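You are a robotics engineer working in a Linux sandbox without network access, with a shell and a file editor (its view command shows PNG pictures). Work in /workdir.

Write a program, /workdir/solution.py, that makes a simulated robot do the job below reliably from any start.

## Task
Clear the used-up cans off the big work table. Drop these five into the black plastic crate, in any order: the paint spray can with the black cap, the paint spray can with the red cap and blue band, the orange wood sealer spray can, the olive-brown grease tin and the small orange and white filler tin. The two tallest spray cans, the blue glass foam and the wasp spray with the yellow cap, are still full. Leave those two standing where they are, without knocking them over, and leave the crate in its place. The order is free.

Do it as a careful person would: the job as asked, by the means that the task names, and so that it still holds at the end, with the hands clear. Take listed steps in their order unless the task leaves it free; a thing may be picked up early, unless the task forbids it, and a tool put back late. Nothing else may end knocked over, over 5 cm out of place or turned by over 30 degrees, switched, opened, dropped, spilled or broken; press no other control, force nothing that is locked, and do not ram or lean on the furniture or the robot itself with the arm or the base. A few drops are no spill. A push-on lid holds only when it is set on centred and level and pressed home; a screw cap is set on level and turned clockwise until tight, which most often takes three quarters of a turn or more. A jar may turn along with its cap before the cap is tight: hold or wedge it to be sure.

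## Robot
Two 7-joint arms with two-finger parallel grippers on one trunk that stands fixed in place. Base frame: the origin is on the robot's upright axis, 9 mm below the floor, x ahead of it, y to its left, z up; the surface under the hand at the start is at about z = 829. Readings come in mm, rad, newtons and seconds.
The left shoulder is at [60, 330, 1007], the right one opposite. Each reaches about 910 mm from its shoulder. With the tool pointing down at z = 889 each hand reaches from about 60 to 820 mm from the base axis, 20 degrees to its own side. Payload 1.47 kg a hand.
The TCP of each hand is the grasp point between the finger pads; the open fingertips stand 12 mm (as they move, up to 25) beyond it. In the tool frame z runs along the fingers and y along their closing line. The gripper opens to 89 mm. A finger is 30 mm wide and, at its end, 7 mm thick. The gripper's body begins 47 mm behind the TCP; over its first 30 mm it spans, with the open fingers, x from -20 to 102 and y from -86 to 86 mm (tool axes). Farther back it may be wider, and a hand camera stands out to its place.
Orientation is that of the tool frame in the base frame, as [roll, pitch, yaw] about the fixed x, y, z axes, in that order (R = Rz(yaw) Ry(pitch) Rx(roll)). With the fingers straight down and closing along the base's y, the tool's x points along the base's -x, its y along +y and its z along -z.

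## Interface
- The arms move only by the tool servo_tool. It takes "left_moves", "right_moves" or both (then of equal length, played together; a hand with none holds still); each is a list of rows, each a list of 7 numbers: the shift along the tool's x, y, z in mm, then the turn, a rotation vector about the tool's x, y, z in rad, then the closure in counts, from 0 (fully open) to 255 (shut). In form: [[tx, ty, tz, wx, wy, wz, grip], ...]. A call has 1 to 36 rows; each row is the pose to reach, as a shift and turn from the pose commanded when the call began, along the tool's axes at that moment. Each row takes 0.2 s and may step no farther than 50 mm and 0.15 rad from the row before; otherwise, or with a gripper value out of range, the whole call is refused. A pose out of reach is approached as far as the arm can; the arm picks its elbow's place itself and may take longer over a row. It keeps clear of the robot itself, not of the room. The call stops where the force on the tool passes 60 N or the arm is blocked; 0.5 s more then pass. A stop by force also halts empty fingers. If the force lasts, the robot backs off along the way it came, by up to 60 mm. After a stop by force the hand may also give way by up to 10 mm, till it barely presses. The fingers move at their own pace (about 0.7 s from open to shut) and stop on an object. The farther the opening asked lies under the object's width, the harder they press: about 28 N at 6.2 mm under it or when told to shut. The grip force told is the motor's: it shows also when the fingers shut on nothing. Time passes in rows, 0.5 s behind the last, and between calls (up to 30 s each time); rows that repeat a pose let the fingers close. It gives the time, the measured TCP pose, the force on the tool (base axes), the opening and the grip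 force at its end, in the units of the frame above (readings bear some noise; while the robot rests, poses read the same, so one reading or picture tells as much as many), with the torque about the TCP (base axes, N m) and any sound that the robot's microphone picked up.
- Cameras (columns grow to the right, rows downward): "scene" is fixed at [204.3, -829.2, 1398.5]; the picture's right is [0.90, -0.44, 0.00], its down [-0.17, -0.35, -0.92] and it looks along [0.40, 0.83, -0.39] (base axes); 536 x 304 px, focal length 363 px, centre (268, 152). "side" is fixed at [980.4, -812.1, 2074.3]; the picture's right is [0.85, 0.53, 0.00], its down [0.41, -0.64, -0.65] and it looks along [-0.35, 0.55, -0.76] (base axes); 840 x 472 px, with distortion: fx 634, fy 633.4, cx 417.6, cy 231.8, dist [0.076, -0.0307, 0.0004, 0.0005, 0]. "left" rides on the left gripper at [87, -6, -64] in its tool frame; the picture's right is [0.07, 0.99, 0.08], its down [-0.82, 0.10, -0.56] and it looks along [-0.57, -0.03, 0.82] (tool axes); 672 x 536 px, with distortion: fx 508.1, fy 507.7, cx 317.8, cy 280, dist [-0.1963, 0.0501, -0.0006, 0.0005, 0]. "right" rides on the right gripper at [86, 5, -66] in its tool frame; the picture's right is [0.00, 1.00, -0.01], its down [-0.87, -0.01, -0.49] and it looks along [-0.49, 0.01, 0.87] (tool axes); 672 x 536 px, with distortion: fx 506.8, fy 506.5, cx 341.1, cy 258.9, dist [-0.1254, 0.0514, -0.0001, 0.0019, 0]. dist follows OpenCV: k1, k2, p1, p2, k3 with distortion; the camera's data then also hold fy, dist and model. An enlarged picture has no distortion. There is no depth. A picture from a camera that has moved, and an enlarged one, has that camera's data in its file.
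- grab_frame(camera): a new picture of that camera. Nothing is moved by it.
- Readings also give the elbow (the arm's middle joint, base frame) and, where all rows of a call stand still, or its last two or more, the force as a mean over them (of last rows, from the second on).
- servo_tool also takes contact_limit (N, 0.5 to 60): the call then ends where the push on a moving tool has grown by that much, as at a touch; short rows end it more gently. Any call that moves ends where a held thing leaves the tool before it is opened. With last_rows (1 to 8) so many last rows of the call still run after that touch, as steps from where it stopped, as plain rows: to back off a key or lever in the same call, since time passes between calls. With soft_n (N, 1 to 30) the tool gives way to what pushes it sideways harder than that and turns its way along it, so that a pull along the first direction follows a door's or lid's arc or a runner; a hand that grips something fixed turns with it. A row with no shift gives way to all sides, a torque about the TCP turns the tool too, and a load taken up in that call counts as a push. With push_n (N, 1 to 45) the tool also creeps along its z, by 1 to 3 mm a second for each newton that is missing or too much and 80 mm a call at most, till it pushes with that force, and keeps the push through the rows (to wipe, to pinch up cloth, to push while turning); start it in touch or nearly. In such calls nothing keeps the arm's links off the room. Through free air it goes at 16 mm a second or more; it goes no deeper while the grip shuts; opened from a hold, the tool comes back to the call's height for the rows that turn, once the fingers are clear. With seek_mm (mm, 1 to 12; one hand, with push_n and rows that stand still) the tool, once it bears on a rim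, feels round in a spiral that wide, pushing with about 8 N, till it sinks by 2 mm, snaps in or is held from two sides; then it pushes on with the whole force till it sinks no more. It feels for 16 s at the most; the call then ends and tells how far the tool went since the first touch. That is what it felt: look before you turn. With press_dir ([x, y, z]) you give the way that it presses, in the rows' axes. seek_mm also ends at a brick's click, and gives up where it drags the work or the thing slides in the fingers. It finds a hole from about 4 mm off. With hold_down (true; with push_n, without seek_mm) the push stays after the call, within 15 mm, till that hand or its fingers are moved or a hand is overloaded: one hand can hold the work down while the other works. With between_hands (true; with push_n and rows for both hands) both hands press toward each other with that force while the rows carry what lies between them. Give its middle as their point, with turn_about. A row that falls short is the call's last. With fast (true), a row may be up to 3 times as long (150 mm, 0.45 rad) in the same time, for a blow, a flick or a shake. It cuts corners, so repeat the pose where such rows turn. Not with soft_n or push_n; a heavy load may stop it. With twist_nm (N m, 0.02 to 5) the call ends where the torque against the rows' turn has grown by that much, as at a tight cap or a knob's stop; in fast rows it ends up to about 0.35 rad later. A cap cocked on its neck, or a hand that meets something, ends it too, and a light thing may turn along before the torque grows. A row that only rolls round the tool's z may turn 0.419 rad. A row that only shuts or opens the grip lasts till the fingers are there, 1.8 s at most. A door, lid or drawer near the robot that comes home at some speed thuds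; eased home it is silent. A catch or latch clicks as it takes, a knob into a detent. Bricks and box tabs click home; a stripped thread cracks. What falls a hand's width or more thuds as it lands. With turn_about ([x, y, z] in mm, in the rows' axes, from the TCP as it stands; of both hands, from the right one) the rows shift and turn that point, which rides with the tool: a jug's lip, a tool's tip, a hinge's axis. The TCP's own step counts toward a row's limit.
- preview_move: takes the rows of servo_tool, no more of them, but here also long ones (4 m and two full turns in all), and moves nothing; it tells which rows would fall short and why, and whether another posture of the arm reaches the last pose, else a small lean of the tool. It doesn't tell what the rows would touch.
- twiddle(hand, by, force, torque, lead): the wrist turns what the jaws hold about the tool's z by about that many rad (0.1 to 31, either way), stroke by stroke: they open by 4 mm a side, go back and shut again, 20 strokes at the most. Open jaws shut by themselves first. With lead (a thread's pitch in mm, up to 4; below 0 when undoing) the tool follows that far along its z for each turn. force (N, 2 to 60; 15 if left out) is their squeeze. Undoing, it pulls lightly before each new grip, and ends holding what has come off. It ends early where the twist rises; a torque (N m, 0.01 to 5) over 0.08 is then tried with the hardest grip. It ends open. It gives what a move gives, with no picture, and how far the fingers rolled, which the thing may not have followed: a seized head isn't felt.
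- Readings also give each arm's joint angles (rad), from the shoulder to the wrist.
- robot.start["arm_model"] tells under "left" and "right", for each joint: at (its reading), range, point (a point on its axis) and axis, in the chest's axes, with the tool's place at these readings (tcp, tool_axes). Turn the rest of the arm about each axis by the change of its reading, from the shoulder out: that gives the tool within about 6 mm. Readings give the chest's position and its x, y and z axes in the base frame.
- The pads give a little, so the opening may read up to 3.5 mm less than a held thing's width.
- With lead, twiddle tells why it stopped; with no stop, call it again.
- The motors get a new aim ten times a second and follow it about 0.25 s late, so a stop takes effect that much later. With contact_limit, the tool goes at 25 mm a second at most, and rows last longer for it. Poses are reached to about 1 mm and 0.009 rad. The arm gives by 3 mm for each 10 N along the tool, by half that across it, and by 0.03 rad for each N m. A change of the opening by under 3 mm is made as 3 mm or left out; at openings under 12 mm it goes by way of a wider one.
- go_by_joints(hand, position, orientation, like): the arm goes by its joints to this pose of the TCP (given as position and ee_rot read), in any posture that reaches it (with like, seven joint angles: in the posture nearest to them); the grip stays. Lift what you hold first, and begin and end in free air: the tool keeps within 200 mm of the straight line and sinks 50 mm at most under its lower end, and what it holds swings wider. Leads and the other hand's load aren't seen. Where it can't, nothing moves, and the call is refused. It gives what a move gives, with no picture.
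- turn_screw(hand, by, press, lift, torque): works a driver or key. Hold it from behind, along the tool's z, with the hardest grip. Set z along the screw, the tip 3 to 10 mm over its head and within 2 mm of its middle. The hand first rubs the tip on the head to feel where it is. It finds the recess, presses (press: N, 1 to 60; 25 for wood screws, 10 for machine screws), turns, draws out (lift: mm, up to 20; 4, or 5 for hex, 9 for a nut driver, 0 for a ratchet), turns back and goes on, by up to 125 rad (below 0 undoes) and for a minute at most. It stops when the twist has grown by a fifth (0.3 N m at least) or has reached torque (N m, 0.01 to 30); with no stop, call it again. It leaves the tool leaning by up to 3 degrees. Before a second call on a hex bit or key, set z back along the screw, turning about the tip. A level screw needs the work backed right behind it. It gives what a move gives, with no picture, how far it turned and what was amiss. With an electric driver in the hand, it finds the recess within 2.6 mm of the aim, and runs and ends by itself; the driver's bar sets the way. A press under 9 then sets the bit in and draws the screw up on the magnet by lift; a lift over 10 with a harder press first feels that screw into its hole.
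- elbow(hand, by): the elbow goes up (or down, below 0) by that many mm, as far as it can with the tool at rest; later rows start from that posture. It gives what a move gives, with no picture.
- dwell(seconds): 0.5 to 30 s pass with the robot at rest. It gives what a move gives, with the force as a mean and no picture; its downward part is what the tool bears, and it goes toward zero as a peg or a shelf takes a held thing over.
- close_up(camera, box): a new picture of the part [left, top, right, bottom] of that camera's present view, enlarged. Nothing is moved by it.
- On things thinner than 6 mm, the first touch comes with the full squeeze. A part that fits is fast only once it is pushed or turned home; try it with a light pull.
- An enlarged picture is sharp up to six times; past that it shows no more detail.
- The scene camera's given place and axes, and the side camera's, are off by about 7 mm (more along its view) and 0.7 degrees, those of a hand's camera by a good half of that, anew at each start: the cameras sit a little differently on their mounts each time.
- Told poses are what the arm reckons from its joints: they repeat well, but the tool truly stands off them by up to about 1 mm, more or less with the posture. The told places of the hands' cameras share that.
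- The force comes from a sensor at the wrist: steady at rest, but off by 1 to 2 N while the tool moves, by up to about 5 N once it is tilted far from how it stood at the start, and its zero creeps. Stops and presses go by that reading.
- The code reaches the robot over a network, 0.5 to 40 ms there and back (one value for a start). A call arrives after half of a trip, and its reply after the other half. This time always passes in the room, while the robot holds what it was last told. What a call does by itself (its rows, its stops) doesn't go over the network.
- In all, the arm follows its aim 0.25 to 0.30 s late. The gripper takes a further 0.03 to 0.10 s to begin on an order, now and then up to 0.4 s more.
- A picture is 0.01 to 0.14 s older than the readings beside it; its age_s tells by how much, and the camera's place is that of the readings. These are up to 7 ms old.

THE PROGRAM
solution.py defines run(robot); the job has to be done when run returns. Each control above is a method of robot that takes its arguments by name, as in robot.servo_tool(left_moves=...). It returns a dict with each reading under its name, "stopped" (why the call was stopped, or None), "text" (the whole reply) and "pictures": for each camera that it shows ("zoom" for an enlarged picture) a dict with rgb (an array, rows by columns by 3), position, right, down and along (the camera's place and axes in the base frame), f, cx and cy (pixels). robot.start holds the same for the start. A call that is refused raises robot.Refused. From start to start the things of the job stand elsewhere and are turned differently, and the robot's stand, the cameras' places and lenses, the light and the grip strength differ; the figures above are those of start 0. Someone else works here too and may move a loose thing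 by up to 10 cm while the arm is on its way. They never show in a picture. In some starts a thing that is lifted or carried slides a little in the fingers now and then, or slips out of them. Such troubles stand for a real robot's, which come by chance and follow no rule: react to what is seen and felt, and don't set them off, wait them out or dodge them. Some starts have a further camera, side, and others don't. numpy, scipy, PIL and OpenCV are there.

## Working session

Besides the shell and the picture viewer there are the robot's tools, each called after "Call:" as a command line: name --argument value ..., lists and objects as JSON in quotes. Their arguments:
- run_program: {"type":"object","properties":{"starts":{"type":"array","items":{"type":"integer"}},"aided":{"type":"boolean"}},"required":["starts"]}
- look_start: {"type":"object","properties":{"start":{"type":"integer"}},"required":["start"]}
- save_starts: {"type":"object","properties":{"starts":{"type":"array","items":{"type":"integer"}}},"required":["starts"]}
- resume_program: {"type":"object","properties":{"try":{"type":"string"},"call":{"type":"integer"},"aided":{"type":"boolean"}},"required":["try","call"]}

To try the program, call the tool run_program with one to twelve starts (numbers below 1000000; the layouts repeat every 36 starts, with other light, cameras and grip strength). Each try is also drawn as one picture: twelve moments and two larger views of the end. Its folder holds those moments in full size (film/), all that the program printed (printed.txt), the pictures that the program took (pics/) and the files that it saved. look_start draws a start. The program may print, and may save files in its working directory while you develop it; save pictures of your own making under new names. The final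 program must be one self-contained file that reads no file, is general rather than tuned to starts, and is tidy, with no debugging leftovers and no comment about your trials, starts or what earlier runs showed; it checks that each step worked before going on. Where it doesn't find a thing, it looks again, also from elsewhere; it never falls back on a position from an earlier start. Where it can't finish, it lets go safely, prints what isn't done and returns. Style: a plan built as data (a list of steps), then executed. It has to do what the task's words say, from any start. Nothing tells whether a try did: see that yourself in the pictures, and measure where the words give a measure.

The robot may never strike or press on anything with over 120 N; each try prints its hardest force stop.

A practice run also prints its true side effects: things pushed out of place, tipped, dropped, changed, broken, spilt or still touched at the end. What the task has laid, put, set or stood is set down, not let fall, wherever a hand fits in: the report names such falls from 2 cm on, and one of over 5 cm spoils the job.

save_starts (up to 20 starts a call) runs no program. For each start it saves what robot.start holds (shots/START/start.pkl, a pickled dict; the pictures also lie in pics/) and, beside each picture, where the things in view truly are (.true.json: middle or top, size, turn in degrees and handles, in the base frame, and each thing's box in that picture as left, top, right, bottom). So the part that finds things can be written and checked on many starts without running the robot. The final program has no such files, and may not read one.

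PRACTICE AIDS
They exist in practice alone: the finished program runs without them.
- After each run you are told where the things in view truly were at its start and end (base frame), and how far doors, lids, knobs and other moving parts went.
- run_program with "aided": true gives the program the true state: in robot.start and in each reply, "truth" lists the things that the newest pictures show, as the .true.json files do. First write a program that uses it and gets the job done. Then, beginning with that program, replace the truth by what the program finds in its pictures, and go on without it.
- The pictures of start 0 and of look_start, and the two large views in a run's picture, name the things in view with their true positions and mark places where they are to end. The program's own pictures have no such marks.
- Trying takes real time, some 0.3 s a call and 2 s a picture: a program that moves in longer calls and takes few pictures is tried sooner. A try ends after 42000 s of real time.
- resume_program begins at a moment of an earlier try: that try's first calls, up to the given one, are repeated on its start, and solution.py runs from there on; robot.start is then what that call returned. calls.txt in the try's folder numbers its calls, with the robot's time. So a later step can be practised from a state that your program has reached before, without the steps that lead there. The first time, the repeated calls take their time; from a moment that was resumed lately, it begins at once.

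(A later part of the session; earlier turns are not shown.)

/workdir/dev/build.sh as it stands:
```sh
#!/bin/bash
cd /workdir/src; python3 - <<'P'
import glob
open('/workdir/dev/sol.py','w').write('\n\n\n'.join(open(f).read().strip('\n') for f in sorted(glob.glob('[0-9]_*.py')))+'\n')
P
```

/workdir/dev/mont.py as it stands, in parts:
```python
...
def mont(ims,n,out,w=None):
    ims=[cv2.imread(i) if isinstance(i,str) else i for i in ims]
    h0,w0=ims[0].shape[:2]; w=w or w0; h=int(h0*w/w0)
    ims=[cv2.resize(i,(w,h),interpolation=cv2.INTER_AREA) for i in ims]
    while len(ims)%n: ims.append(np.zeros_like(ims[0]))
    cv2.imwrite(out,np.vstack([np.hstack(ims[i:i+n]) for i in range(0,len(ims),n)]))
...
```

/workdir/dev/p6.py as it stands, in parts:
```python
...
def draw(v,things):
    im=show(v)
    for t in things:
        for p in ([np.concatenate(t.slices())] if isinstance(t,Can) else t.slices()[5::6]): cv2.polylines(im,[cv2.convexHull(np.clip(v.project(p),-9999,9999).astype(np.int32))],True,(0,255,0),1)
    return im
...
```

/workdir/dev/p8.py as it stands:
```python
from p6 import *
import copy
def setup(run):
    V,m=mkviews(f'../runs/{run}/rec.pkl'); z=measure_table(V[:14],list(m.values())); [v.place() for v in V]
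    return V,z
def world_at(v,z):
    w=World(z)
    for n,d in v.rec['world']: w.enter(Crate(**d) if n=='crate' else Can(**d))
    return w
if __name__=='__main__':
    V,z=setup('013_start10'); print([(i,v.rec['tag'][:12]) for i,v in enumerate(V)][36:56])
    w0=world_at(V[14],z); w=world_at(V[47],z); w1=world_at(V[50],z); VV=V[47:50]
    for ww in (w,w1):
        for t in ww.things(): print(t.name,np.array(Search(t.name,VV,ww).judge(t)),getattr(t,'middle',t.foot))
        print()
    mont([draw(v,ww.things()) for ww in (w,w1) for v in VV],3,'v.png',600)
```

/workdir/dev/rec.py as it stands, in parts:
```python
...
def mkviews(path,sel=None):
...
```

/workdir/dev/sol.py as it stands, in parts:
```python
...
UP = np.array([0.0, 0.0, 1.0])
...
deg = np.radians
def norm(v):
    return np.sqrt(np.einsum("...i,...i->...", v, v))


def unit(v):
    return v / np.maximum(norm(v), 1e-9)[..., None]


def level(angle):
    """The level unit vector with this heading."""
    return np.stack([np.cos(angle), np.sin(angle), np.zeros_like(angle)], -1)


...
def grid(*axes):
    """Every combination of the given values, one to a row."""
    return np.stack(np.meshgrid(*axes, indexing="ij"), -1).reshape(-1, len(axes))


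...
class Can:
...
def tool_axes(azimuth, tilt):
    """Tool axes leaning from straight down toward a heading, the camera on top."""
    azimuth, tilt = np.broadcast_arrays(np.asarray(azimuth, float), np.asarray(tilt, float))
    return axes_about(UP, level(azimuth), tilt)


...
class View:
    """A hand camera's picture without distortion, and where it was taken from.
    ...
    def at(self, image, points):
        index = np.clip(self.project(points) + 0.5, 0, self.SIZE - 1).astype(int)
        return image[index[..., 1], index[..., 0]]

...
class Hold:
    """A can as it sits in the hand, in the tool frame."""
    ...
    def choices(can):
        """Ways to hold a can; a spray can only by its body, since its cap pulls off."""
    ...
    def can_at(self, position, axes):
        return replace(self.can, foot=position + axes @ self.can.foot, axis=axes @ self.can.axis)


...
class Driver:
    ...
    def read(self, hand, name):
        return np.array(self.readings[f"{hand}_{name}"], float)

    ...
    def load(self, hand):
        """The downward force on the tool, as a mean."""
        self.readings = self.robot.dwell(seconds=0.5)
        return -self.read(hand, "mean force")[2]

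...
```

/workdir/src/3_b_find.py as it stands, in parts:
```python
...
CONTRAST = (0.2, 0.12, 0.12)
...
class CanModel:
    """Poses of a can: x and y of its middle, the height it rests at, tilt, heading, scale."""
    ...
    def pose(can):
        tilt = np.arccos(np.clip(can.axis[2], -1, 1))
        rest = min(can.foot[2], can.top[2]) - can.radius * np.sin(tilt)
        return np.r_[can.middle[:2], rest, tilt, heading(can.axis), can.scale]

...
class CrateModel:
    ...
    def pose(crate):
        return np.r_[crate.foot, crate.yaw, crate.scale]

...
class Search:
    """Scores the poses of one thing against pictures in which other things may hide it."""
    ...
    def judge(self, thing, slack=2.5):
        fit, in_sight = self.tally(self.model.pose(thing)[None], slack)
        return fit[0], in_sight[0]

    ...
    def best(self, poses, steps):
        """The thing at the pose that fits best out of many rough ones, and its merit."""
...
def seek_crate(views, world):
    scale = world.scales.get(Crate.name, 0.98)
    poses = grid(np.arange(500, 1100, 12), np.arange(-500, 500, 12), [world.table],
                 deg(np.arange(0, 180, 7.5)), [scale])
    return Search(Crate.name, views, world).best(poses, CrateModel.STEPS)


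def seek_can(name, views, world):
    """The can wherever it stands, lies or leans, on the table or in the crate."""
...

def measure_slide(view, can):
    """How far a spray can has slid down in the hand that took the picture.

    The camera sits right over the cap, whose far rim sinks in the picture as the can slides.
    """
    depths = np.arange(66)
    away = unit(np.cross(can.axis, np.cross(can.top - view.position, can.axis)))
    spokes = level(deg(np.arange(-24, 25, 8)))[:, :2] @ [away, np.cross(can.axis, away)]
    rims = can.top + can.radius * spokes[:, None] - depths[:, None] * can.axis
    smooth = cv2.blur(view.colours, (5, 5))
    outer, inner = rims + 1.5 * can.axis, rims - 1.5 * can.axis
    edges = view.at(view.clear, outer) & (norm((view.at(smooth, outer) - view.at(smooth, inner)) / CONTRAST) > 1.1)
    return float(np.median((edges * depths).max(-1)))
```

View /workdir/dev/v.png

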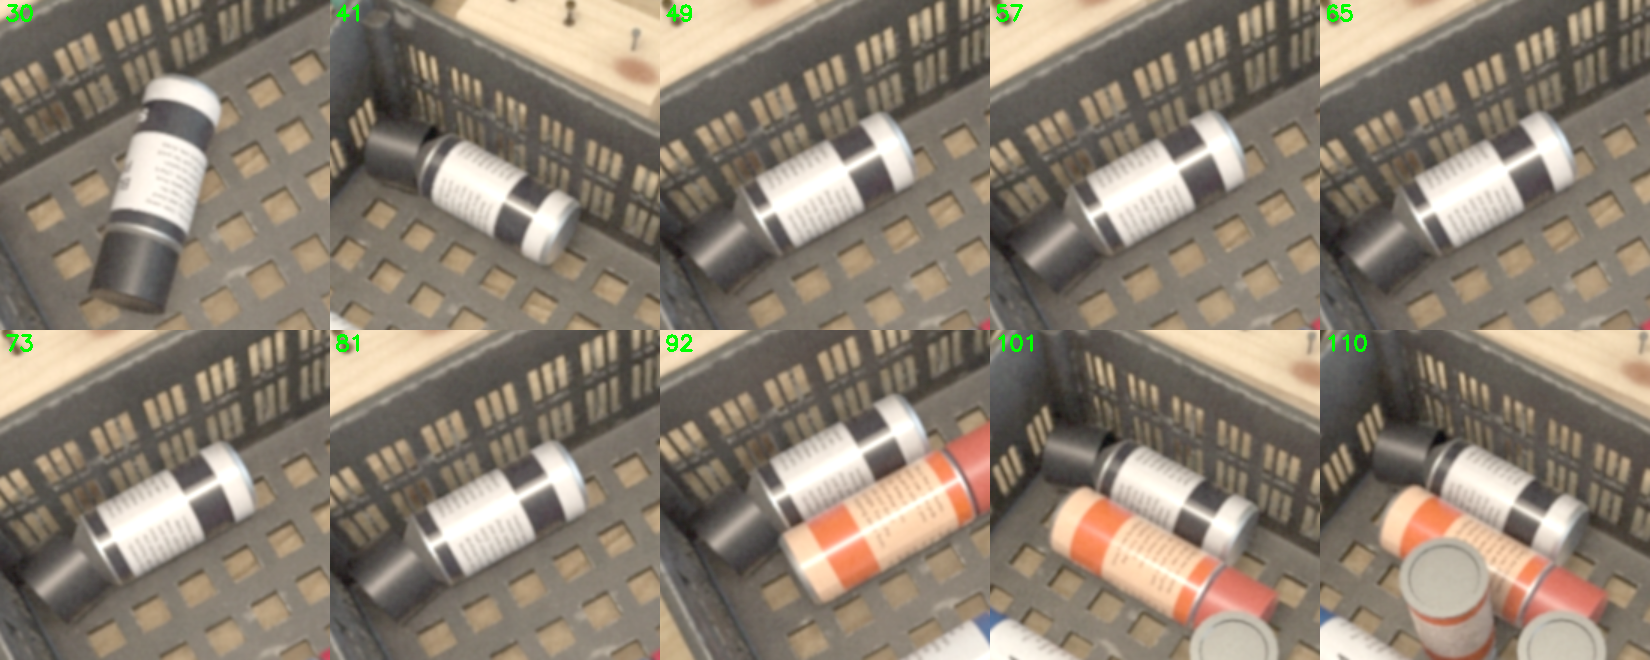

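```bash
cd /workdir/src && python3 - <<'E'
s=open('3_b_find.py').read()
a=s.index('def measure_slide(')
s=s[:a]+'''def measure_slide(view, can):
    """How far a spray can has slid down in the hand that took the picture.

    The camera sits right over the cap, whose far rim sinks in the picture as the can slides.
    A rim counts only if all of the lid on this side of it is plain.
    """
    depths = np.arange(400)
    away = unit(np.cross(can.axis, np.cross(can.top - view.position, can.axis)))
    spokes = level(deg(np.arange(-24, 25, 8)))[:, :2] @ [away, np.cross(can.axis, away)]
    rims = can.top + can.radius * spokes[:, None] - depths[:, None] * can.axis
    steps = cv2.morphologyEx(cv2.blur(view.colours, (7, 7)), cv2.MORPH_GRADIENT, np.ones((9, 9), np.uint8))
    deepest = (view.at(view.clear & (norm(steps / CONTRAST) > 1.4), rims) * depths).max(-1)
    return float(np.median(deepest)) if deepest.max() < 95 else 0.0
'''
open('3_b_find.py','w').write(s)
E
cd ../dev; ./build.sh; cat > p11.py <<'E'
from p8 import *
import json
for run in sorted(glob.glob('../runs/02[34]_start*')):
    V,m=mkviews(run+'/rec.pkl',lambda r:r['tag'].startswith('check_load')); o=[]
    for v in V:
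        h=v.rec['hand']; d=v.rec['readings']; pose=np.array(d[h+'_position']),Rotation.from_euler('xyz',d[h+'_ee_rot']).as_matrix()
        hold=min(Hold.choices(Can('red paint can',np.zeros(3),UP,1.)),key=lambda x:abs(x.tilt-np.arccos(-pose[1][2,2]))+x.cost*.01)
        o.append(int(measure_slide(v,hold.can_at(*pose))))
    print(run[8:],len(o),[x for x in o if x],end='; ')
for f,h in [(x,'right') for x in sorted(glob.glob('../runs/014_start9/pics/*right.png'))[1:]]+[('../runs/016_start4/pics/080_left.png','left')]:
    p=json.load(open(f[:-3]+'json')); p['rgb']=cv2.imread(f)[...,::-1]; v=View(p,np.zeros(6),np.zeros((0,4)))
    az=.361+np.pi*0 if h=='right' else -1.721; R=tool_axes(az,deg(63)); pos=v.position-R@[89,0,-65]
    print(int(measure_slide(v,Hold.choices(Can('red paint can',np.zeros(3),UP,1.))[0].can_at(pos,R))),end=' ')
E
python3 p11.py; cat > p12.py <<'E'
from p8 import *
V,z=setup('024_start24'); w=world_at(V[30],z); w.scales=world_at(V[14],z).scales; VV=V[30:33]; n='black paint can'
c,m=seek_can(n,VV,w); print(m,c.middle,c.axis); se=Search(n,VV,w)
g=grid(np.arange(700,950,8.),np.arange(-100,200,8.),[w.crate.floor],[np.pi/2],deg(np.arange(0,360,10)),[c.scale]); c2,m2=se.best(g,CanModel.FALLEN_STEPS); print(m2,c2.middle,c2.axis,se.judge(c2),se.judge(c))
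out=[draw(v,[c,c2]) for v in VV]
V,z=setup('024_start21'); w=world_at(V[31],z)
for idx in ([31],[58,59]):
    VV=[V[i] for i in idx]; se=Search('crate',VV,w); c,m=seek_crate(VV,w); print(VV[0].rec['tag'],w.crate,se.judge(w.crate),c,m,se.judge(c)); out+=[draw(v,[c]) for v in VV]
mont(out,3,'v.png',560)
E
python3 p12.py
```

```text
023_start10 6 []; 023_start14 6 [16, 16]; 023_start3 6 [18, 18]; 023_start4 6 []; 023_start8 7 [29]; 023_start9 6 [8, 8]; 024_start16 5 []; 024_start17 6 [1]; 024_start18 5 []; 024_start19 21 [15, 15, 17, 16]; 024_start20 14 []; 024_start21 12 []; 024_start22 22 []; 024_start23 6 [3, 4, 2, 2, 17, 16]; 024_start24 12 []; 024_start5 6 [1, 1]; 024_start6 6 []; 024_start7 6 []; 0 18 18 18 18 18 18 27 27 58 0.25584632 [878.01  54.35 915.45] [ 0.39 -0.61  0.69]
0.38151562 [878.36  67.83 867.49] [-0.66  0.75 -0.03] (np.float32(0.71768945), np.float32(0.7004203)) (np.float32(0.5395974), np.float32(0.7637101))
check_crate/execute Crate(foot=array([875.91, -77.42, 818.17]), yaw=np.float64(1.7188808265018387), scale=np.float64(1.0088253919053474)) (np.float32(0.47046947), np.float32(0.3030303)) Crate(foot=array([875.02, -81.02, 818.17]), yaw=np.float64(1.7390931638686018), scale=np.float64(1.014820688189178)) 0.19502343 (np.float32(0.5592013), np.float32(0.29696974))
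aim/execute Crate(foot=array([875.91, -77.42, 818.17]), yaw=np.float64(1.7188808265018387), scale=np.float64(1.0088253919053474)) (np.float32(0.44871923), np.float32(0.4309091)) Crate(foot=array([871.99, -80.77, 818.17]), yaw=np.float64(1.7085312146048235), scale=np.float64(1.0183105812807316)) 0.20606236 (np.float32(0.52139574), np.float32(0.44666666))
```

View /workdir/dev/v.png

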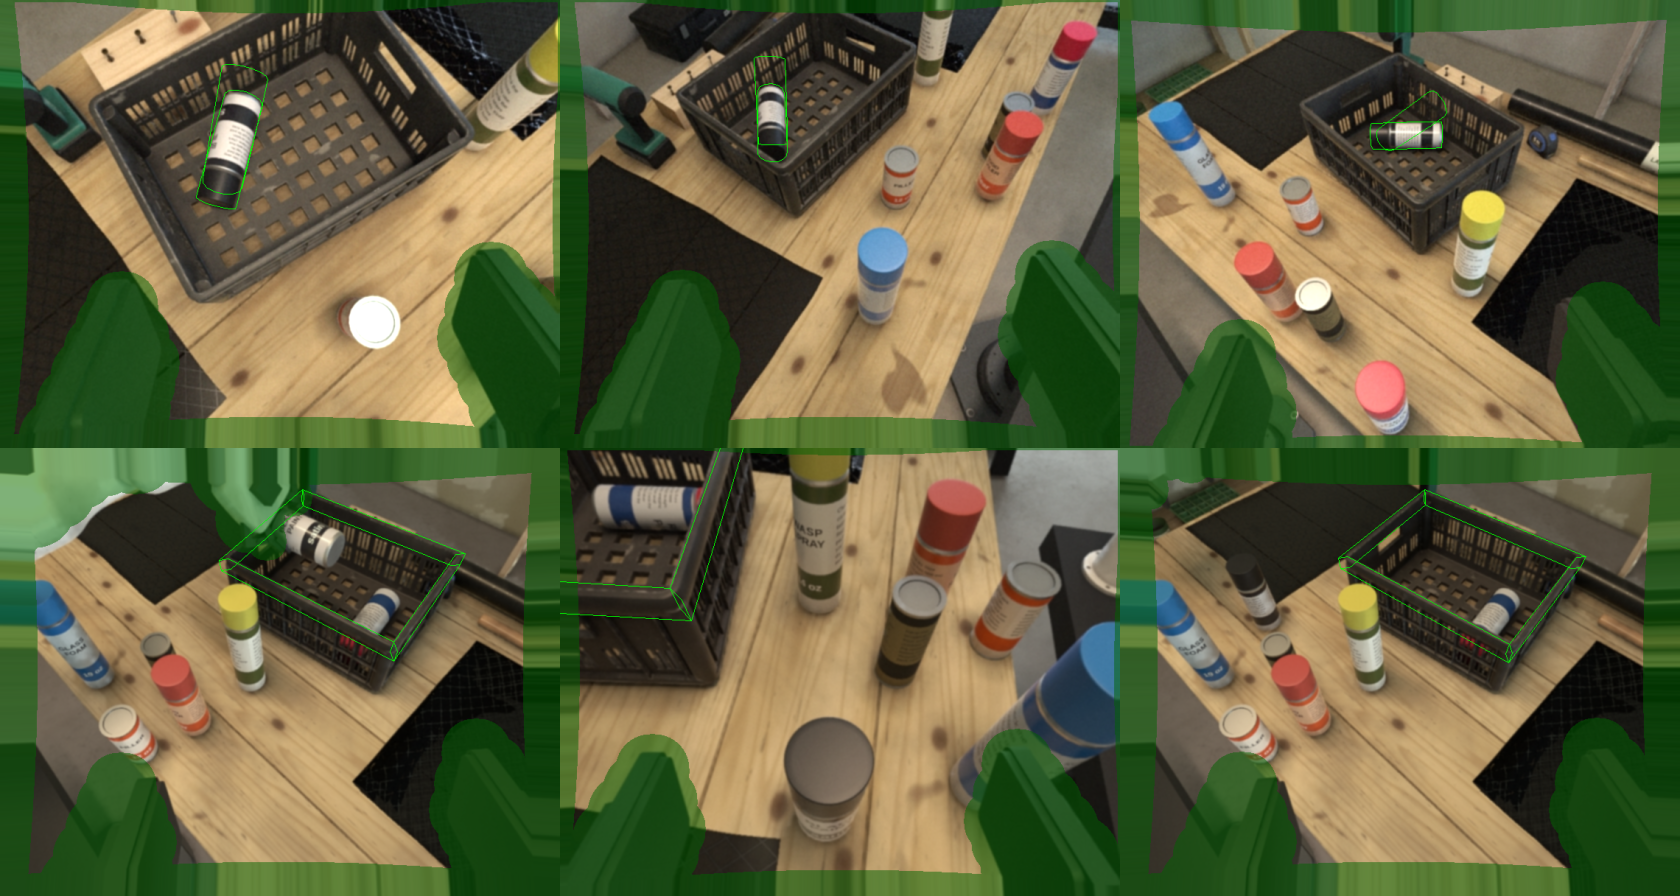

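```bash
cd /workdir; wc -l src/*; cat src/1_things.py src/3_a_views.py
```

```text
  237 src/1_things.py
  176 src/2_arm.py
  111 src/3_a_views.py
  294 src/3_b_find.py
  272 src/4_plan.py
  132 src/5_drive.py
  323 src/6_job.py
 1545 total
"""Clear the five used-up cans off the work table into the crate.

The hand cameras measure the table, the crate and all seven cans. For each
used-up can a transfer is planned as a list of steps that keeps hand, arm and
load clear of everything else, and is then executed with a check at each step.
Lengths are in mm and angles in rad, in the base frame unless noted.
"""
import contextlib
import itertools
from collections import Counter
from dataclasses import dataclass, field, replace

import cv2
import numpy as np
from scipy.optimize import least_squares
from scipy.spatial.transform import Rotation

UP = np.array([0.0, 0.0, 1.0])
HANDS = {"left": 1.0, "right": -1.0}
deg = np.radians


def norm(v):
    return np.sqrt(np.einsum("...i,...i->...", v, v))


def unit(v):
    return v / np.maximum(norm(v), 1e-9)[..., None]


def level(angle):
    """The level unit vector with this heading."""
    return np.stack([np.cos(angle), np.sin(angle), np.zeros_like(angle)], -1)


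def heading(v):
    return np.arctan2(v[..., 1], v[..., 0])


def grid(*axes):
    """Every combination of the given values, one to a row."""
    return np.stack(np.meshgrid(*axes, indexing="ij"), -1).reshape(-1, len(axes))


def corner_distance(a, b):
    """Signed distance to the region where both a and b are negative."""
    return np.hypot(np.maximum(a, 0), np.maximum(b, 0)) + np.minimum(np.maximum(a, b), 0)


# ---------------------------------------------------------------- the things

# Brightness, red over green and green over blue of upright faces, as logarithms against
# the table's wood, and how much each of them varies. Faces that look up are brighter.
WHITE = (-0.03, -0.11, -0.24), (0.42, 0.09, 0.12)
CREAM = (0.02, -0.04, -0.17), (0.38, 0.12, 0.13)
METAL = (-0.28, -0.13, -0.24), (0.45, 0.09, 0.12)
BLACK = (-1.05, -0.06, -0.19), (0.42, 0.09, 0.14)
RED = (-0.72, 0.90, -0.28), (0.35, 0.33, 0.30)
CORAL = (-0.65, 0.58, -0.02), (0.35, 0.22, 0.28)
ORANGE = (-0.55, 0.56, 0.22), (0.40, 0.22, 0.40)
PEACH = (-0.15, 0.10, -0.03), (0.30, 0.09, 0.15)
OLIVE = (-0.60, -0.01, 0.06), (0.32, 0.07, 0.13)
NAVY = (-0.52, -0.27, -0.57), (0.38, 0.22, 0.21)
BLUE = (-0.52, -0.75, -0.70), (0.35, 0.28, 0.22)
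YELLOW = (-0.25, -0.12, 0.52), (0.35, 0.09, 0.27)
GREEN = (-0.70, -0.12, 0.12), (0.35, 0.10, 0.18)
SHADED_WOOD = (-0.75, 0.00, 0.00), (0.35, 0.08, 0.12)
TOP_LIGHT = 0.45


@dataclass(frozen=True)
class Kind:
    """Nominal shape and colours of a can; the true size is measured as a scale of it."""
    radius: float
    height: float
    cap: float
    top: tuple
    band: tuple
    label: tuple
    used_up: bool = True

    @property
    def stripes(self):
        """Rings of one colour round the can, as (from height, to height, colour)."""
        body = self.height - self.cap
        upper = (body + 1, self.height, self.top) if self.cap else (0.88 * body, 0.97 * body, self.band)
        return [(0.17 * body, 0.385 * body, self.band), (0.385 * body, 0.88 * body, self.label), upper]


KINDS = {
    "glass foam can": Kind(32.5, 271, 49, BLUE, NAVY, WHITE, used_up=False),
    "wasp spray can": Kind(32.5, 266, 49, YELLOW, GREEN, WHITE, used_up=False),
    "wood sealer can": Kind(32.5, 205, 49, CORAL, ORANGE, PEACH),
    "red paint can": Kind(32.5, 210, 49, RED, NAVY, WHITE),
    "filler tin": Kind(31, 130, 0, METAL, ORANGE, CREAM),
    "black paint can": Kind(32.5, 190, 49, BLACK, BLACK, WHITE),
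    "grease tin": Kind(28, 150, 0, METAL, BLACK, OLIVE),
}
USED_UP = [name for name, kind in KINDS.items() if kind.used_up]


@dataclass
class Can:
    name: str
    foot: np.ndarray
    axis: np.ndarray
    scale: float

    @property
    def radius(self):
        return KINDS[self.name].radius * self.scale

    @property
    def height(self):
        return KINDS[self.name].height * self.scale

    @property
    def cap(self):
        return KINDS[self.name].cap * self.scale

    @property
    def top(self):
        return self.foot + self.axis * self.height

    @property
    def middle(self):
        return self.foot + self.axis * self.height / 2

    @property
    def upright(self):
        return self.axis[2] > 0.98

    def distance(self, points):
        offset = points - self.middle
        along = offset @ self.axis
        across = np.sqrt(np.maximum(norm(offset) ** 2 - along ** 2, 0))
        return corner_distance(across - self.radius, np.abs(along) - self.height / 2)

    def ring(self, count):
        """Unit vectors all round the axis."""
        side = unit(np.cross(self.axis, np.eye(3)[np.argmin(np.abs(self.axis))]))
        return level(np.arange(count) * 2 * np.pi / count)[:, :2] @ [side, np.cross(self.axis, side)]

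    def slices(self):
        """The can as convex pieces, each given by its corners."""
        rings = np.linspace(self.foot, self.top, 7)[:, None] + (self.radius + 2) * self.ring(14)
        return list(np.concatenate([rings[:-1], rings[1:]], 1))


@dataclass
class Crate:
    foot: np.ndarray
    yaw: float
    scale: float

    name = "crate"
    SIZE = np.array([400.0, 300.0, 170.0])
    WALL, FLOOR, POST = 14.0, 11.0, 18.0

    @property
    def half(self):
        return self.SIZE[:2] * self.scale / 2

    @property
    def rim(self):
        return self.foot[2] + self.SIZE[2] * self.scale

    @property
    def floor(self):
        return self.foot[2] + self.FLOOR

    @property
    def axes(self):
        return level(np.array([self.yaw, self.yaw + np.pi / 2]))

    def beyond(self, points):
        """How far points lie outside the outline, along and across the crate."""
        return np.abs((points - self.foot) @ self.axes.T) - self.half

    def outside(self, points):
        beyond = self.beyond(points)
        return corner_distance(beyond[..., 0], beyond[..., 1])

    def distance(self, points):
        """Distance to the walls and corner posts."""
        wall = np.abs(self.outside(points) + self.WALL / 2) - self.WALL / 2
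        post = norm(self.beyond(points) + 25) - self.POST
        return corner_distance(np.minimum(wall, post), points[..., 2] - self.rim)

    def slices(self):
        """The walls as convex pieces, each given by its corners."""
        signs = np.array([(1, 1), (1, -1), (-1, -1), (-1, 1), (1, 1)])
        corners = self.foot + (signs[:, None] * [self.half, self.half - self.WALL]) @ self.axes
        step = (self.rim - self.foot[2]) / 6 * UP
        return [np.concatenate([*corners[i:i + 2], *corners[i:i + 2] + step]) + k * step
                for i in range(4) for k in range(6)]

    def holds(self, can):
        return self.outside(can.middle) < -self.WALL and can.middle[2] < self.rim


@dataclass
class World:
    table: float = None
    crate: Crate = None
    cans: dict = field(default_factory=dict)
    scales: dict = field(default_factory=dict)
    dropped_in: set = field(default_factory=set)

    def enter(self, thing):
        self.scales[thing.name] = thing.scale
        if thing.name == Crate.name:
            self.crate = thing
        else:
            self.cans[thing.name] = thing

    def forget(self, name):
        if name == Crate.name:
            self.crate = None
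        else:
            self.cans.pop(name, None)

    def missing(self):
        return [Crate.name] * (self.crate is None) + [name for name in KINDS if name not in self.cans]

    def things(self, without=None):
        """All that has been found, but for the thing named."""
        return [thing for thing in (self.crate, *self.cans.values()) if thing and thing.name != without]

    def distance(self, points, without=None):
        return np.min([thing.distance(points) for thing in self.things(without)], axis=0)

    def left_over(self):
        return [name for name in USED_UP
                if name not in self.cans or not self.crate.holds(self.cans[name])]


# ------------------------------------------------------------------- pictures

class View:
    """A hand camera's picture without distortion, and where it was taken from.

    Colours are logarithms relative to the table's wood, which takes out the
    exposure and the colour cast. `mount` is the camera's error on its bracket
    (shift and turn), shared by all views of that camera.
    """

    SIZE, FOCAL = np.array([760, 608]), 510.0

    def __init__(self, picture, mount, robot_spheres):
        self.mount = mount
        self.told_position = np.array(picture["position"], float)
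        self.told_axes = np.array([picture[name] for name in ("right", "down", "along")], float).T
        lens = np.array([[picture["f"], 0, picture["cx"] - 0.5],
                         [0, picture.get("fy", picture["f"]), picture["cy"] - 0.5], [0, 0, 1]])
        ideal = np.array([[self.FOCAL, 0, self.SIZE[0] / 2], [0, self.FOCAL, self.SIZE[1] / 2], [0, 0, 1]])
        maps = cv2.initUndistortRectifyMap(lens, np.array(picture.get("dist", np.zeros(5)), float), None,
                                           ideal, self.SIZE.tolist(), cv2.CV_32FC1)
        raw = np.asarray(picture["rgb"], np.float32)
        rgb = cv2.remap(raw, *maps, cv2.INTER_LINEAR, borderMode=cv2.BORDER_REPLICATE)
        self.place()
        self.clear = self.without_robot(cv2.remap(np.ones(raw.shape[:2], np.uint8), *maps, cv2.INTER_NEAREST),
                                        robot_spheres)
        red, green, blue = cv2.split(np.log(cv2.GaussianBlur(rgb, (0, 0), 0.8) + 12))
        colours = cv2.merge([(red + green + blue) / 3, red - green, green - blue])
        wood = self.clear & (green > 4.2) & (np.abs(colours[..., 1:] - (0.2, 0.4)) < 0.25).all(-1)
        self.colours = colours - np.median(colours[wood if wood.sum() > 2000 else self.clear], axis=0)

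    def place(self):
        self.position = self.told_position + self.told_axes @ self.mount[:3]
        self.axes = self.told_axes @ cv2.Rodrigues(self.mount[3:])[0]

    def without_robot(self, frame, spheres):
        local = (spheres[:, :3] - self.position) @ self.axes
        for pixel, point, radius in zip(self.project(spheres[:, :3]), local, spheres[:, 3]):
            if point[2] > max(radius, 0.5 * norm(point)):
                cv2.circle(frame, pixel.astype(int).tolist(), int(self.FOCAL * radius / point[2]), 0, -1)
        return cv2.erode(frame, np.ones((7, 7), np.uint8), borderValue=0) > 0

    def project(self, points):
        local = (points - self.position) @ self.axes
        return local[..., :2] * (self.FOCAL / np.maximum(local[..., 2:], 1e-3)) + self.SIZE / 2

    def on_level(self, pixels, height):
        """Where the rays through pixels meet a level plane."""
        rays = np.c_[(pixels - self.SIZE / 2) / self.FOCAL, np.ones(len(pixels))] @ self.axes.T
        return self.position + rays * (height - self.position[2]) / np.minimum(rays[:, 2:], -1e-3)

    def frames(self, points, margin):
        """Which points lie in the picture, or less than the margin (mm) outside it."""
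        local = (points - self.position) @ self.axes
        return (np.abs(local[:, :2]) < local[:, 2:] * self.SIZE / 2 / self.FOCAL + margin).all(-1)

    def at(self, image, points):
        index = np.clip(self.project(points) + 0.5, 0, self.SIZE - 1).astype(int)
        return image[index[..., 1], index[..., 0]]

    def cover(self, things):
        """For each pixel, the height below which its ray is hidden."""
        cover = np.zeros(self.clear.shape, np.float32)
        for piece in sorted((p for thing in things for p in thing.slices()), key=lambda p: p[:, 2].max()):
            if ((piece - self.position) @ self.axes[:, 2]).min() > 10:
                outline = cv2.convexHull(self.project(piece).round().astype(np.int32))
                cv2.fillConvexPoly(cover, outline, float(piece[:, 2].max()))
        return np.where(self.clear, cover, np.inf)

    def wood_marks(self):
        """Pixels and descriptors of knots and grain on the table."""
        wood = self.clear & (np.abs(cv2.blur(self.colours, (15, 15))) < (0.55, 0.1, 0.14)).all(-1)
        grey = np.clip(128 + 400 * (self.colours - cv2.blur(self.colours, (41, 41)))[..., 0], 0, 255)
        marks, descriptors = cv2.SIFT_create(contrastThreshold=0.02).detectAndCompute(
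            grey.astype(np.uint8), cv2.erode(wood.astype(np.uint8), np.ones((11, 11), np.uint8)))
        return np.array([mark.pt for mark in marks]).reshape(-1, 2), descriptors


MOUNT_SPREAD = np.r_[[4.0] * 3, [deg(0.4)] * 3]


def measure_table(views, mounts):
    """The table's height from marks seen in several views, or None; also corrects the mounts."""
    marks = [(view, *view.wood_marks()) for view in views]
    pairs = []
    for (a, pixels_a, ones), (b, pixels_b, others) in itertools.combinations(marks, 2):
        if min(len(pixels_a), len(pixels_b)) > 10 and norm(a.position - b.position) > 60:
            index = [(m.queryIdx, m.trainIdx) for m, n in cv2.BFMatcher().knnMatch(ones, others, k=2)
                     if m.distance < 0.8 * n.distance]
            i, j = np.array(index, int).reshape(-1, 2).T
            pairs.append((a, pixels_a[i], b, pixels_b[j]))
    if not pairs:
        return None

    def gaps(height):
        return np.concatenate([a.on_level(p, height) - b.on_level(q, height) for a, p, b, q in pairs])[:, :2]

    def misfit(values, agree):
        for mount, error in zip(mounts, values[1:].reshape(-1, 6)):
            mount[:] = error * MOUNT_SPREAD
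        for view in views:
            view.place()
        return np.r_[gaps(values[0])[agree].ravel(), values[1:]]

    values = np.zeros(1 + 6 * len(mounts))
    values[0] = max(np.arange(700, 950, 5.0), key=lambda height: (norm(gaps(height)) < 12).sum())
    for tolerance in (25, 6, 3):
        agree = norm(gaps(values[0])) < tolerance
        values = least_squares(misfit, values, args=(agree,), loss="soft_l1", f_scale=tolerance / 3).x
        misfit(values, agree)
    return values[0] if agree.sum() > 60 else None
```

```bash
cd /workdir; cat src/3_b_find.py
```

```text
# ------------------------------------------------- finding things in pictures

CONTRAST = (0.2, 0.12, 0.12)


class Probes:
    """Points on a thing's surface that should show given colours, for a batch of poses.

    Each part is (points, surface normals, weights, colour, tangents). Where there are
    tangents, the points lie on an edge that has the colour on its left.
    """

    def __init__(self, parts):
        points, normals, weights, colours, tangents = zip(*parts)

        def joined(arrays):
            return np.concatenate([np.broadcast_to(a, p.shape) for a, p in zip(arrays, points)], 1)

        self.points, self.tangents, self.weights = joined(points), joined(tangents), np.hstack(weights)
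        means, self.spreads = np.repeat(colours, [p.shape[1] for p in points], 0).swapaxes(0, 1)
        self.means = means + joined(normals)[..., 2:] * (TOP_LIGHT, 0, 0)

    def likeness(self, colours):
        return 1 / (1 + (norm((colours - self.means) / self.spreads) / 1.8) ** 4)

    def fits(self, view, slack):
        """How well each probe fits; with a slack (mm), as an edge that may be so far off."""
        if not slack:
            return self.likeness(view.at(view.colours, self.points))
        rays = view.position - self.points
        inward = unit(np.cross(rays, self.tangents)) * np.maximum(slack, 1.8 * norm(rays) / view.FOCAL)[..., None]
        inner, outer = view.at(view.colours, self.points + inward), view.at(view.colours, self.points - inward)
        contrast = norm((inner - outer) / CONTRAST) ** 2
        return self.likeness(inner) * (1 - 0.8 / (1 + contrast))


def facing(normals, points, eye):
    """How squarely the eye sees a surface, from 0 to 1."""
    return np.clip(2.5 * (normals * unit(eye - points)).sum(-1) - 0.5, 0, 1)


class CanModel:
    """Poses of a can: x and y of its middle, the height it rests at, tilt, heading, scale."""

    STANDING_STEPS = np.array([1, 1, 0, 0, 0, 0.004])
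    FALLEN_STEPS = np.array([1, 1, 0.5, 0.008, 0.015, 0])

    def __init__(self, name):
        self.name, self.kind = name, KINDS[name]
        self.extent = self.kind.height / 2

    def frame(self, poses):
        tilt, scale = poses[..., 3:4], poses[..., 5:]
        axis = np.sin(tilt) * level(poses[..., 4]) + np.cos(tilt) * UP
        rise = self.extent * np.abs(np.cos(tilt)) + self.kind.radius * np.abs(np.sin(tilt))
        return poses[..., :3] + scale * (rise * UP - self.extent * axis), axis, scale

    def thing(self, pose):
        foot, axis, _ = self.frame(pose)
        return Can(self.name, foot, axis, pose[5])

    @staticmethod
    def pose(can):
        tilt = np.arccos(np.clip(can.axis[2], -1, 1))
        rest = min(can.foot[2], can.top[2]) - can.radius * np.sin(tilt)
        return np.r_[can.middle[:2], rest, tilt, heading(can.axis), can.scale]

    def clear_of(self, poses, things):
        """Which poses don't put the can deep inside other things."""
        foot, axis, scale = self.frame(poses[:, None])
        core = foot + scale * axis * np.linspace(30, self.kind.height - 30, 4)[:, None]
        return np.min([thing.distance(core) for thing in things], axis=(0, 2)) > 15

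    def probes(self, poses, eye, edges):
        foot, axis, scale = self.frame(poses[:, None])
        side = unit(np.cross(axis, eye - foot))
        front = np.cross(side, axis)

        def around(heights, angles, radius=self.kind.radius):
            spokes = np.cos(angles)[..., None] * front + np.sin(angles)[..., None] * side
            return foot + scale * (np.array(heights)[..., None] * axis + radius * spokes), spokes

        if not edges:
            lid, _ = around(self.kind.height, [0], radius=0)
            parts = [(lid, axis, facing(axis, lid, eye), self.kind.top, 0)]
            for low, high, colour in self.kind.stripes:
                points, spokes = around((low + high) / 2, [0])
                parts.append((points, spokes, facing(spokes, points, eye), colour, 0))
            return Probes(parts)
        lid, spokes = around(self.kind.height, deg(np.arange(0, 360, 24)))
        parts = [(lid, axis, facing(axis, lid, eye), self.kind.top, np.cross(axis, spokes))]
        outline = np.arccos(np.minimum(scale[..., 0] * self.kind.radius / norm(np.cross(axis, eye - foot)), 1))
        signs = np.repeat([1, -1], 3)
        for low, high, colour in self.kind.stripes:
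            points, spokes = around(np.repeat([low, high], 3), deg([-45, 0, 45] * 2))
            weights = facing(spokes, points, eye)
            parts.append((points, spokes, weights, colour, np.cross(axis, spokes) * signs[:, None]))
            if min(low, high - low) > 40:
                points, spokes = around(low + (high - low) * np.array([0.25, 0.45, 0.65] * 2), outline * signs)
                parts.append((points, spokes + 0.3 * front, weights[:, [1, 1, 4] * 2], colour, axis * signs[:, None]))
        return Probes(parts)


class CrateModel:
    """Poses of the crate: x, y and z of its foot, yaw, scale. It is known by its rim and floor holes."""

    STEPS = np.array([1, 1, 0, 0.006, 0.005])
    PITCH, HOLE = np.array([42.3, 47.6]), 13.0
    name, extent = Crate.name, 150.0

    @staticmethod
    def thing(pose):
        return Crate(pose[:3], pose[3], pose[4])

    @staticmethod
    def pose(crate):
        return np.r_[crate.foot, crate.yaw, crate.scale]

    @staticmethod
    def clear_of(poses, _):
        return np.ones(len(poses), bool)

    def probes(self, poses, eye, edges):
        foot, axes, scale = poses[:, None, :3], level(poses[:, 3:4] + [0, np.pi / 2]), poses[:, None, 4:]
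        offset = (eye - foot) / scale

        def on_floor(local, colour, tangents=0):
            at_rim = local + (offset @ axes.swapaxes(1, 2) - local) * Crate.SIZE[2] / offset[..., 2:]
            seen = (np.abs(at_rim) < Crate.SIZE[:2] / 2 - Crate.WALL).all(-1)
            return foot + scale * (local @ axes + (Crate.FLOOR - 3) * UP), UP, 1.0 * seen, colour, tangents

        if not edges:
            return Probes([on_floor(grid([-1.5, -0.5, 0.5, 1.5], [-1, 1]) * self.PITCH, SHADED_WOOD),
                           on_floor(grid([-1, 0, 1], [-0.5, 0.5]) * self.PITCH, BLACK)])
        holes, parts = grid(np.arange(8) - 3.5, np.arange(5) - 2) * self.PITCH, []
        for outward in np.array([(1, 0), (0, 1), (-1, 0), (0, -1)]):
            along = np.array([[-outward[1], outward[0]]])
            wall = (outward + np.linspace(-0.8, 0.8, 15)[:, None] * along) * (Crate.SIZE[:2] / 2 - 1)
            rim = foot + scale * (wall @ axes + (Crate.SIZE[2] - 2) * UP)
            parts += [on_floor(holes + self.HOLE * outward, SHADED_WOOD, along @ axes),
                      (rim, UP / 2, np.ones(rim.shape[:2]), BLACK, along @ axes)]
        return Probes(parts)


def merit(fit, in_sight):
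    """How far a pose can be believed."""
    return (fit - 0.2) * in_sight / (in_sight + 0.25)


class Search:
    """Scores the poses of one thing against pictures in which other things may hide it."""

    def __init__(self, name, views, world):
        self.model = CrateModel() if name == Crate.name else CanModel(name)
        self.others = world.things(without=name)
        self.views = [(view, view.cover(self.others)) for view in views]

    def tally(self, poses, slack):
        """For each pose, how well the probes fit and what share of them is in sight.

        Each probe is averaged over the pictures that show it. The mean over the probes is
        geometric, so that one part that fits can't make up for another that doesn't.
        """
        count = self.model.probes(poses[:1], self.views[0][0].position, slack > 0).weights.size
        fitting, in_sight = np.zeros((2, len(poses), count), np.float32)
        for view, cover in self.views:
            near = np.flatnonzero(view.frames(poses[:, :3] + 60 * UP, self.model.extent))
            for first in range(0, len(near), 2000):
                batch = near[first:first + 2000]
                probes = self.model.probes(poses[batch], view.position, slack > 0)
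                weights = probes.weights * (probes.points[..., 2] > view.at(cover, probes.points))
                fitting[batch] += weights * probes.fits(view, slack)
                in_sight[batch] += weights
        trust = in_sight / (in_sight + 0.5)
        logs = np.log(0.06 + 0.94 * fitting / (in_sight + 1e-6))
        return np.exp((trust * logs).sum(-1) / (trust.sum(-1) + 1e-6)), trust.mean(-1)

    def judge(self, thing, slack=2.5):
        fit, in_sight = self.tally(self.model.pose(thing)[None], slack)
        return fit[0], in_sight[0]

    def ranked(self, poses, slack):
        return poses[np.argsort(-merit(*self.tally(poses, slack)))]

    def climb(self, poses, steps, slacks):
        """Each pose moved to where it fits best, in steps that shrink with the slack."""
        random = np.random.default_rng(0)
        for slack in slacks:
            trials = poses[:, None] + np.r_[[0 * steps], random.normal(size=(39, len(steps))) * steps * slack / 2]
            merits = merit(*self.tally(trials.reshape(-1, len(steps)), slack)).reshape(len(poses), -1)
            poses = np.take_along_axis(trials, np.argsort(-merits)[:, :3, None], 1).mean(1)
        return poses

    def refine(self, pose, steps):
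        return self.model.thing(self.climb(pose[None], steps, (4, 3, 2, 2, 1.5, 1.5, 1, 1))[0])

    def best(self, poses, steps):
        """The thing at the pose that fits best out of many rough ones, and its merit."""
        poses = self.ranked(poses, 0)[:6000]
        poses = poses[np.argsort(~self.model.clear_of(poses, self.others), kind="stable")]
        poses, seeds = self.ranked(poses[:2000], 7), []
        while len(poses) and len(seeds) < 8:
            seeds.append(poses[0])
            poses = poses[(np.abs(poses - poses[0]) > 25 * steps).any(-1)]
        seeds = self.climb(np.array(seeds), steps, (7, 7, 7, 5, 5, 4, 3))
        merits = merit(*self.tally(seeds, 2.5)) - ~self.model.clear_of(seeds, self.others)
        thing = self.refine(seeds[np.argmax(merits)], steps)
        return thing, merit(*self.judge(thing)) if merits.max() > 0 else 0.0


FAINT, LIKELY, CERTAIN = 0.15, 0.26, 0.36


def seek_crate(views, world):
    scale = world.scales.get(Crate.name, 0.98)
    poses = grid(np.arange(500, 1100, 12), np.arange(-500, 500, 12), [world.table],
                 deg(np.arange(0, 180, 7.5)), [scale])
    return Search(Crate.name, views, world).best(poses, CrateModel.STEPS)


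def seek_can(name, views, world):
    """The can wherever it stands, lies or leans, on the table or in the crate."""
    def everywhere(spacing, tilts, headings, scales):
        poses = grid(np.arange(100, 1100, spacing), np.arange(-900, 900, spacing), [world.table],
                     deg(tilts), deg(headings), scales)
        inside = world.crate.outside(poses[:, :3]) < 0
        poses[inside, 2] = world.crate.floor
        return poses, inside

    search = Search(name, views, world)
    scales = [world.scales[name]] if name in world.scales else [0.94, 1.04]
    standing = search.best(everywhere(10, [0], [0], scales)[0], CanModel.STANDING_STEPS)
    if standing[1] > CERTAIN:
        return standing
    flat, inside = everywhere(14, [90], np.arange(0, 360, 15), scales)
    propped = [flat[inside] + (0, 0, lift, deg(slope), 0, 0)
               for lift, slope in ((0, -60), (0, -40), (0, -20), (0, 20), (0, 40), (30, 0), (58, 0))]
    fallen = search.best(np.concatenate([flat, *propped]), CanModel.FALLEN_STEPS)
    return max(standing, fallen, key=lambda found: found[1])


def find_missing(views, world):
    """Enter every missing thing that the pictures show, the plainest first."""
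    if world.crate is None:
        crate, belief = seek_crate(views, world)
        if belief < FAINT:
            return
        world.enter(crate)
    found = sorted((seek_can(name, views, world) for name in world.missing()), key=lambda found: -found[1])
    for rank, (can, belief) in enumerate(found):
        if rank and (belief < CERTAIN or world.distance(can.middle) < 15):
            can, belief = seek_can(can.name, views, world)
        expected = can.name in world.dropped_in and world.crate.holds(can)
        if belief > (FAINT if expected else LIKELY):
            world.enter(can)


def crate_moved(views, world):
    """Whether the crate fits clearly better elsewhere; what lies in it spoils the plain fit."""
    search = Search(Crate.name, views, world)
    fit, in_sight = search.judge(world.crate)
    if fit > 0.5 or in_sight < 0.1:
        return False
    crate, belief = seek_crate(views, world)
    shift = norm(crate.foot - world.crate.foot) + 200 * abs(np.sin(crate.yaw - world.crate.yaw))
    return 8 < shift < 300 and belief > merit(fit, in_sight) + 0.04


def displaced(views, world):
    """The names of the things whose places are in sight but don't show them."""
    names = []
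    for can in world.cans.values():
        fit, in_sight = Search(can.name, views, world).judge(can, slack=4)
        if fit < np.interp(in_sight, [0.08, 0.4], [0, 0.46]):
            names.append(can.name)
    if crate_moved(views, world):
        names += [Crate.name] + [name for name in USED_UP if name not in names + world.left_over()]
    return names



def measure_slide(view, can):
    """How far a spray can has slid down in the hand that took the picture.

    The camera sits right over the cap, whose far rim sinks in the picture as the can slides.
    A rim counts only if all of the lid on this side of it is plain.
    """
    depths = np.arange(400)
    away = unit(np.cross(can.axis, np.cross(can.top - view.position, can.axis)))
    spokes = level(deg(np.arange(-24, 25, 8)))[:, :2] @ [away, np.cross(can.axis, away)]
    rims = can.top + can.radius * spokes[:, None] - depths[:, None] * can.axis
    steps = cv2.morphologyEx(cv2.blur(view.colours, (7, 7)), cv2.MORPH_GRADIENT, np.ones((9, 9), np.uint8))
    deepest = (view.at(view.clear & (norm(steps / CONTRAST) > 1.4), rims) * depths).max(-1)
    return float(np.median(deepest)) if deepest.max() < 95 else 0.0
```

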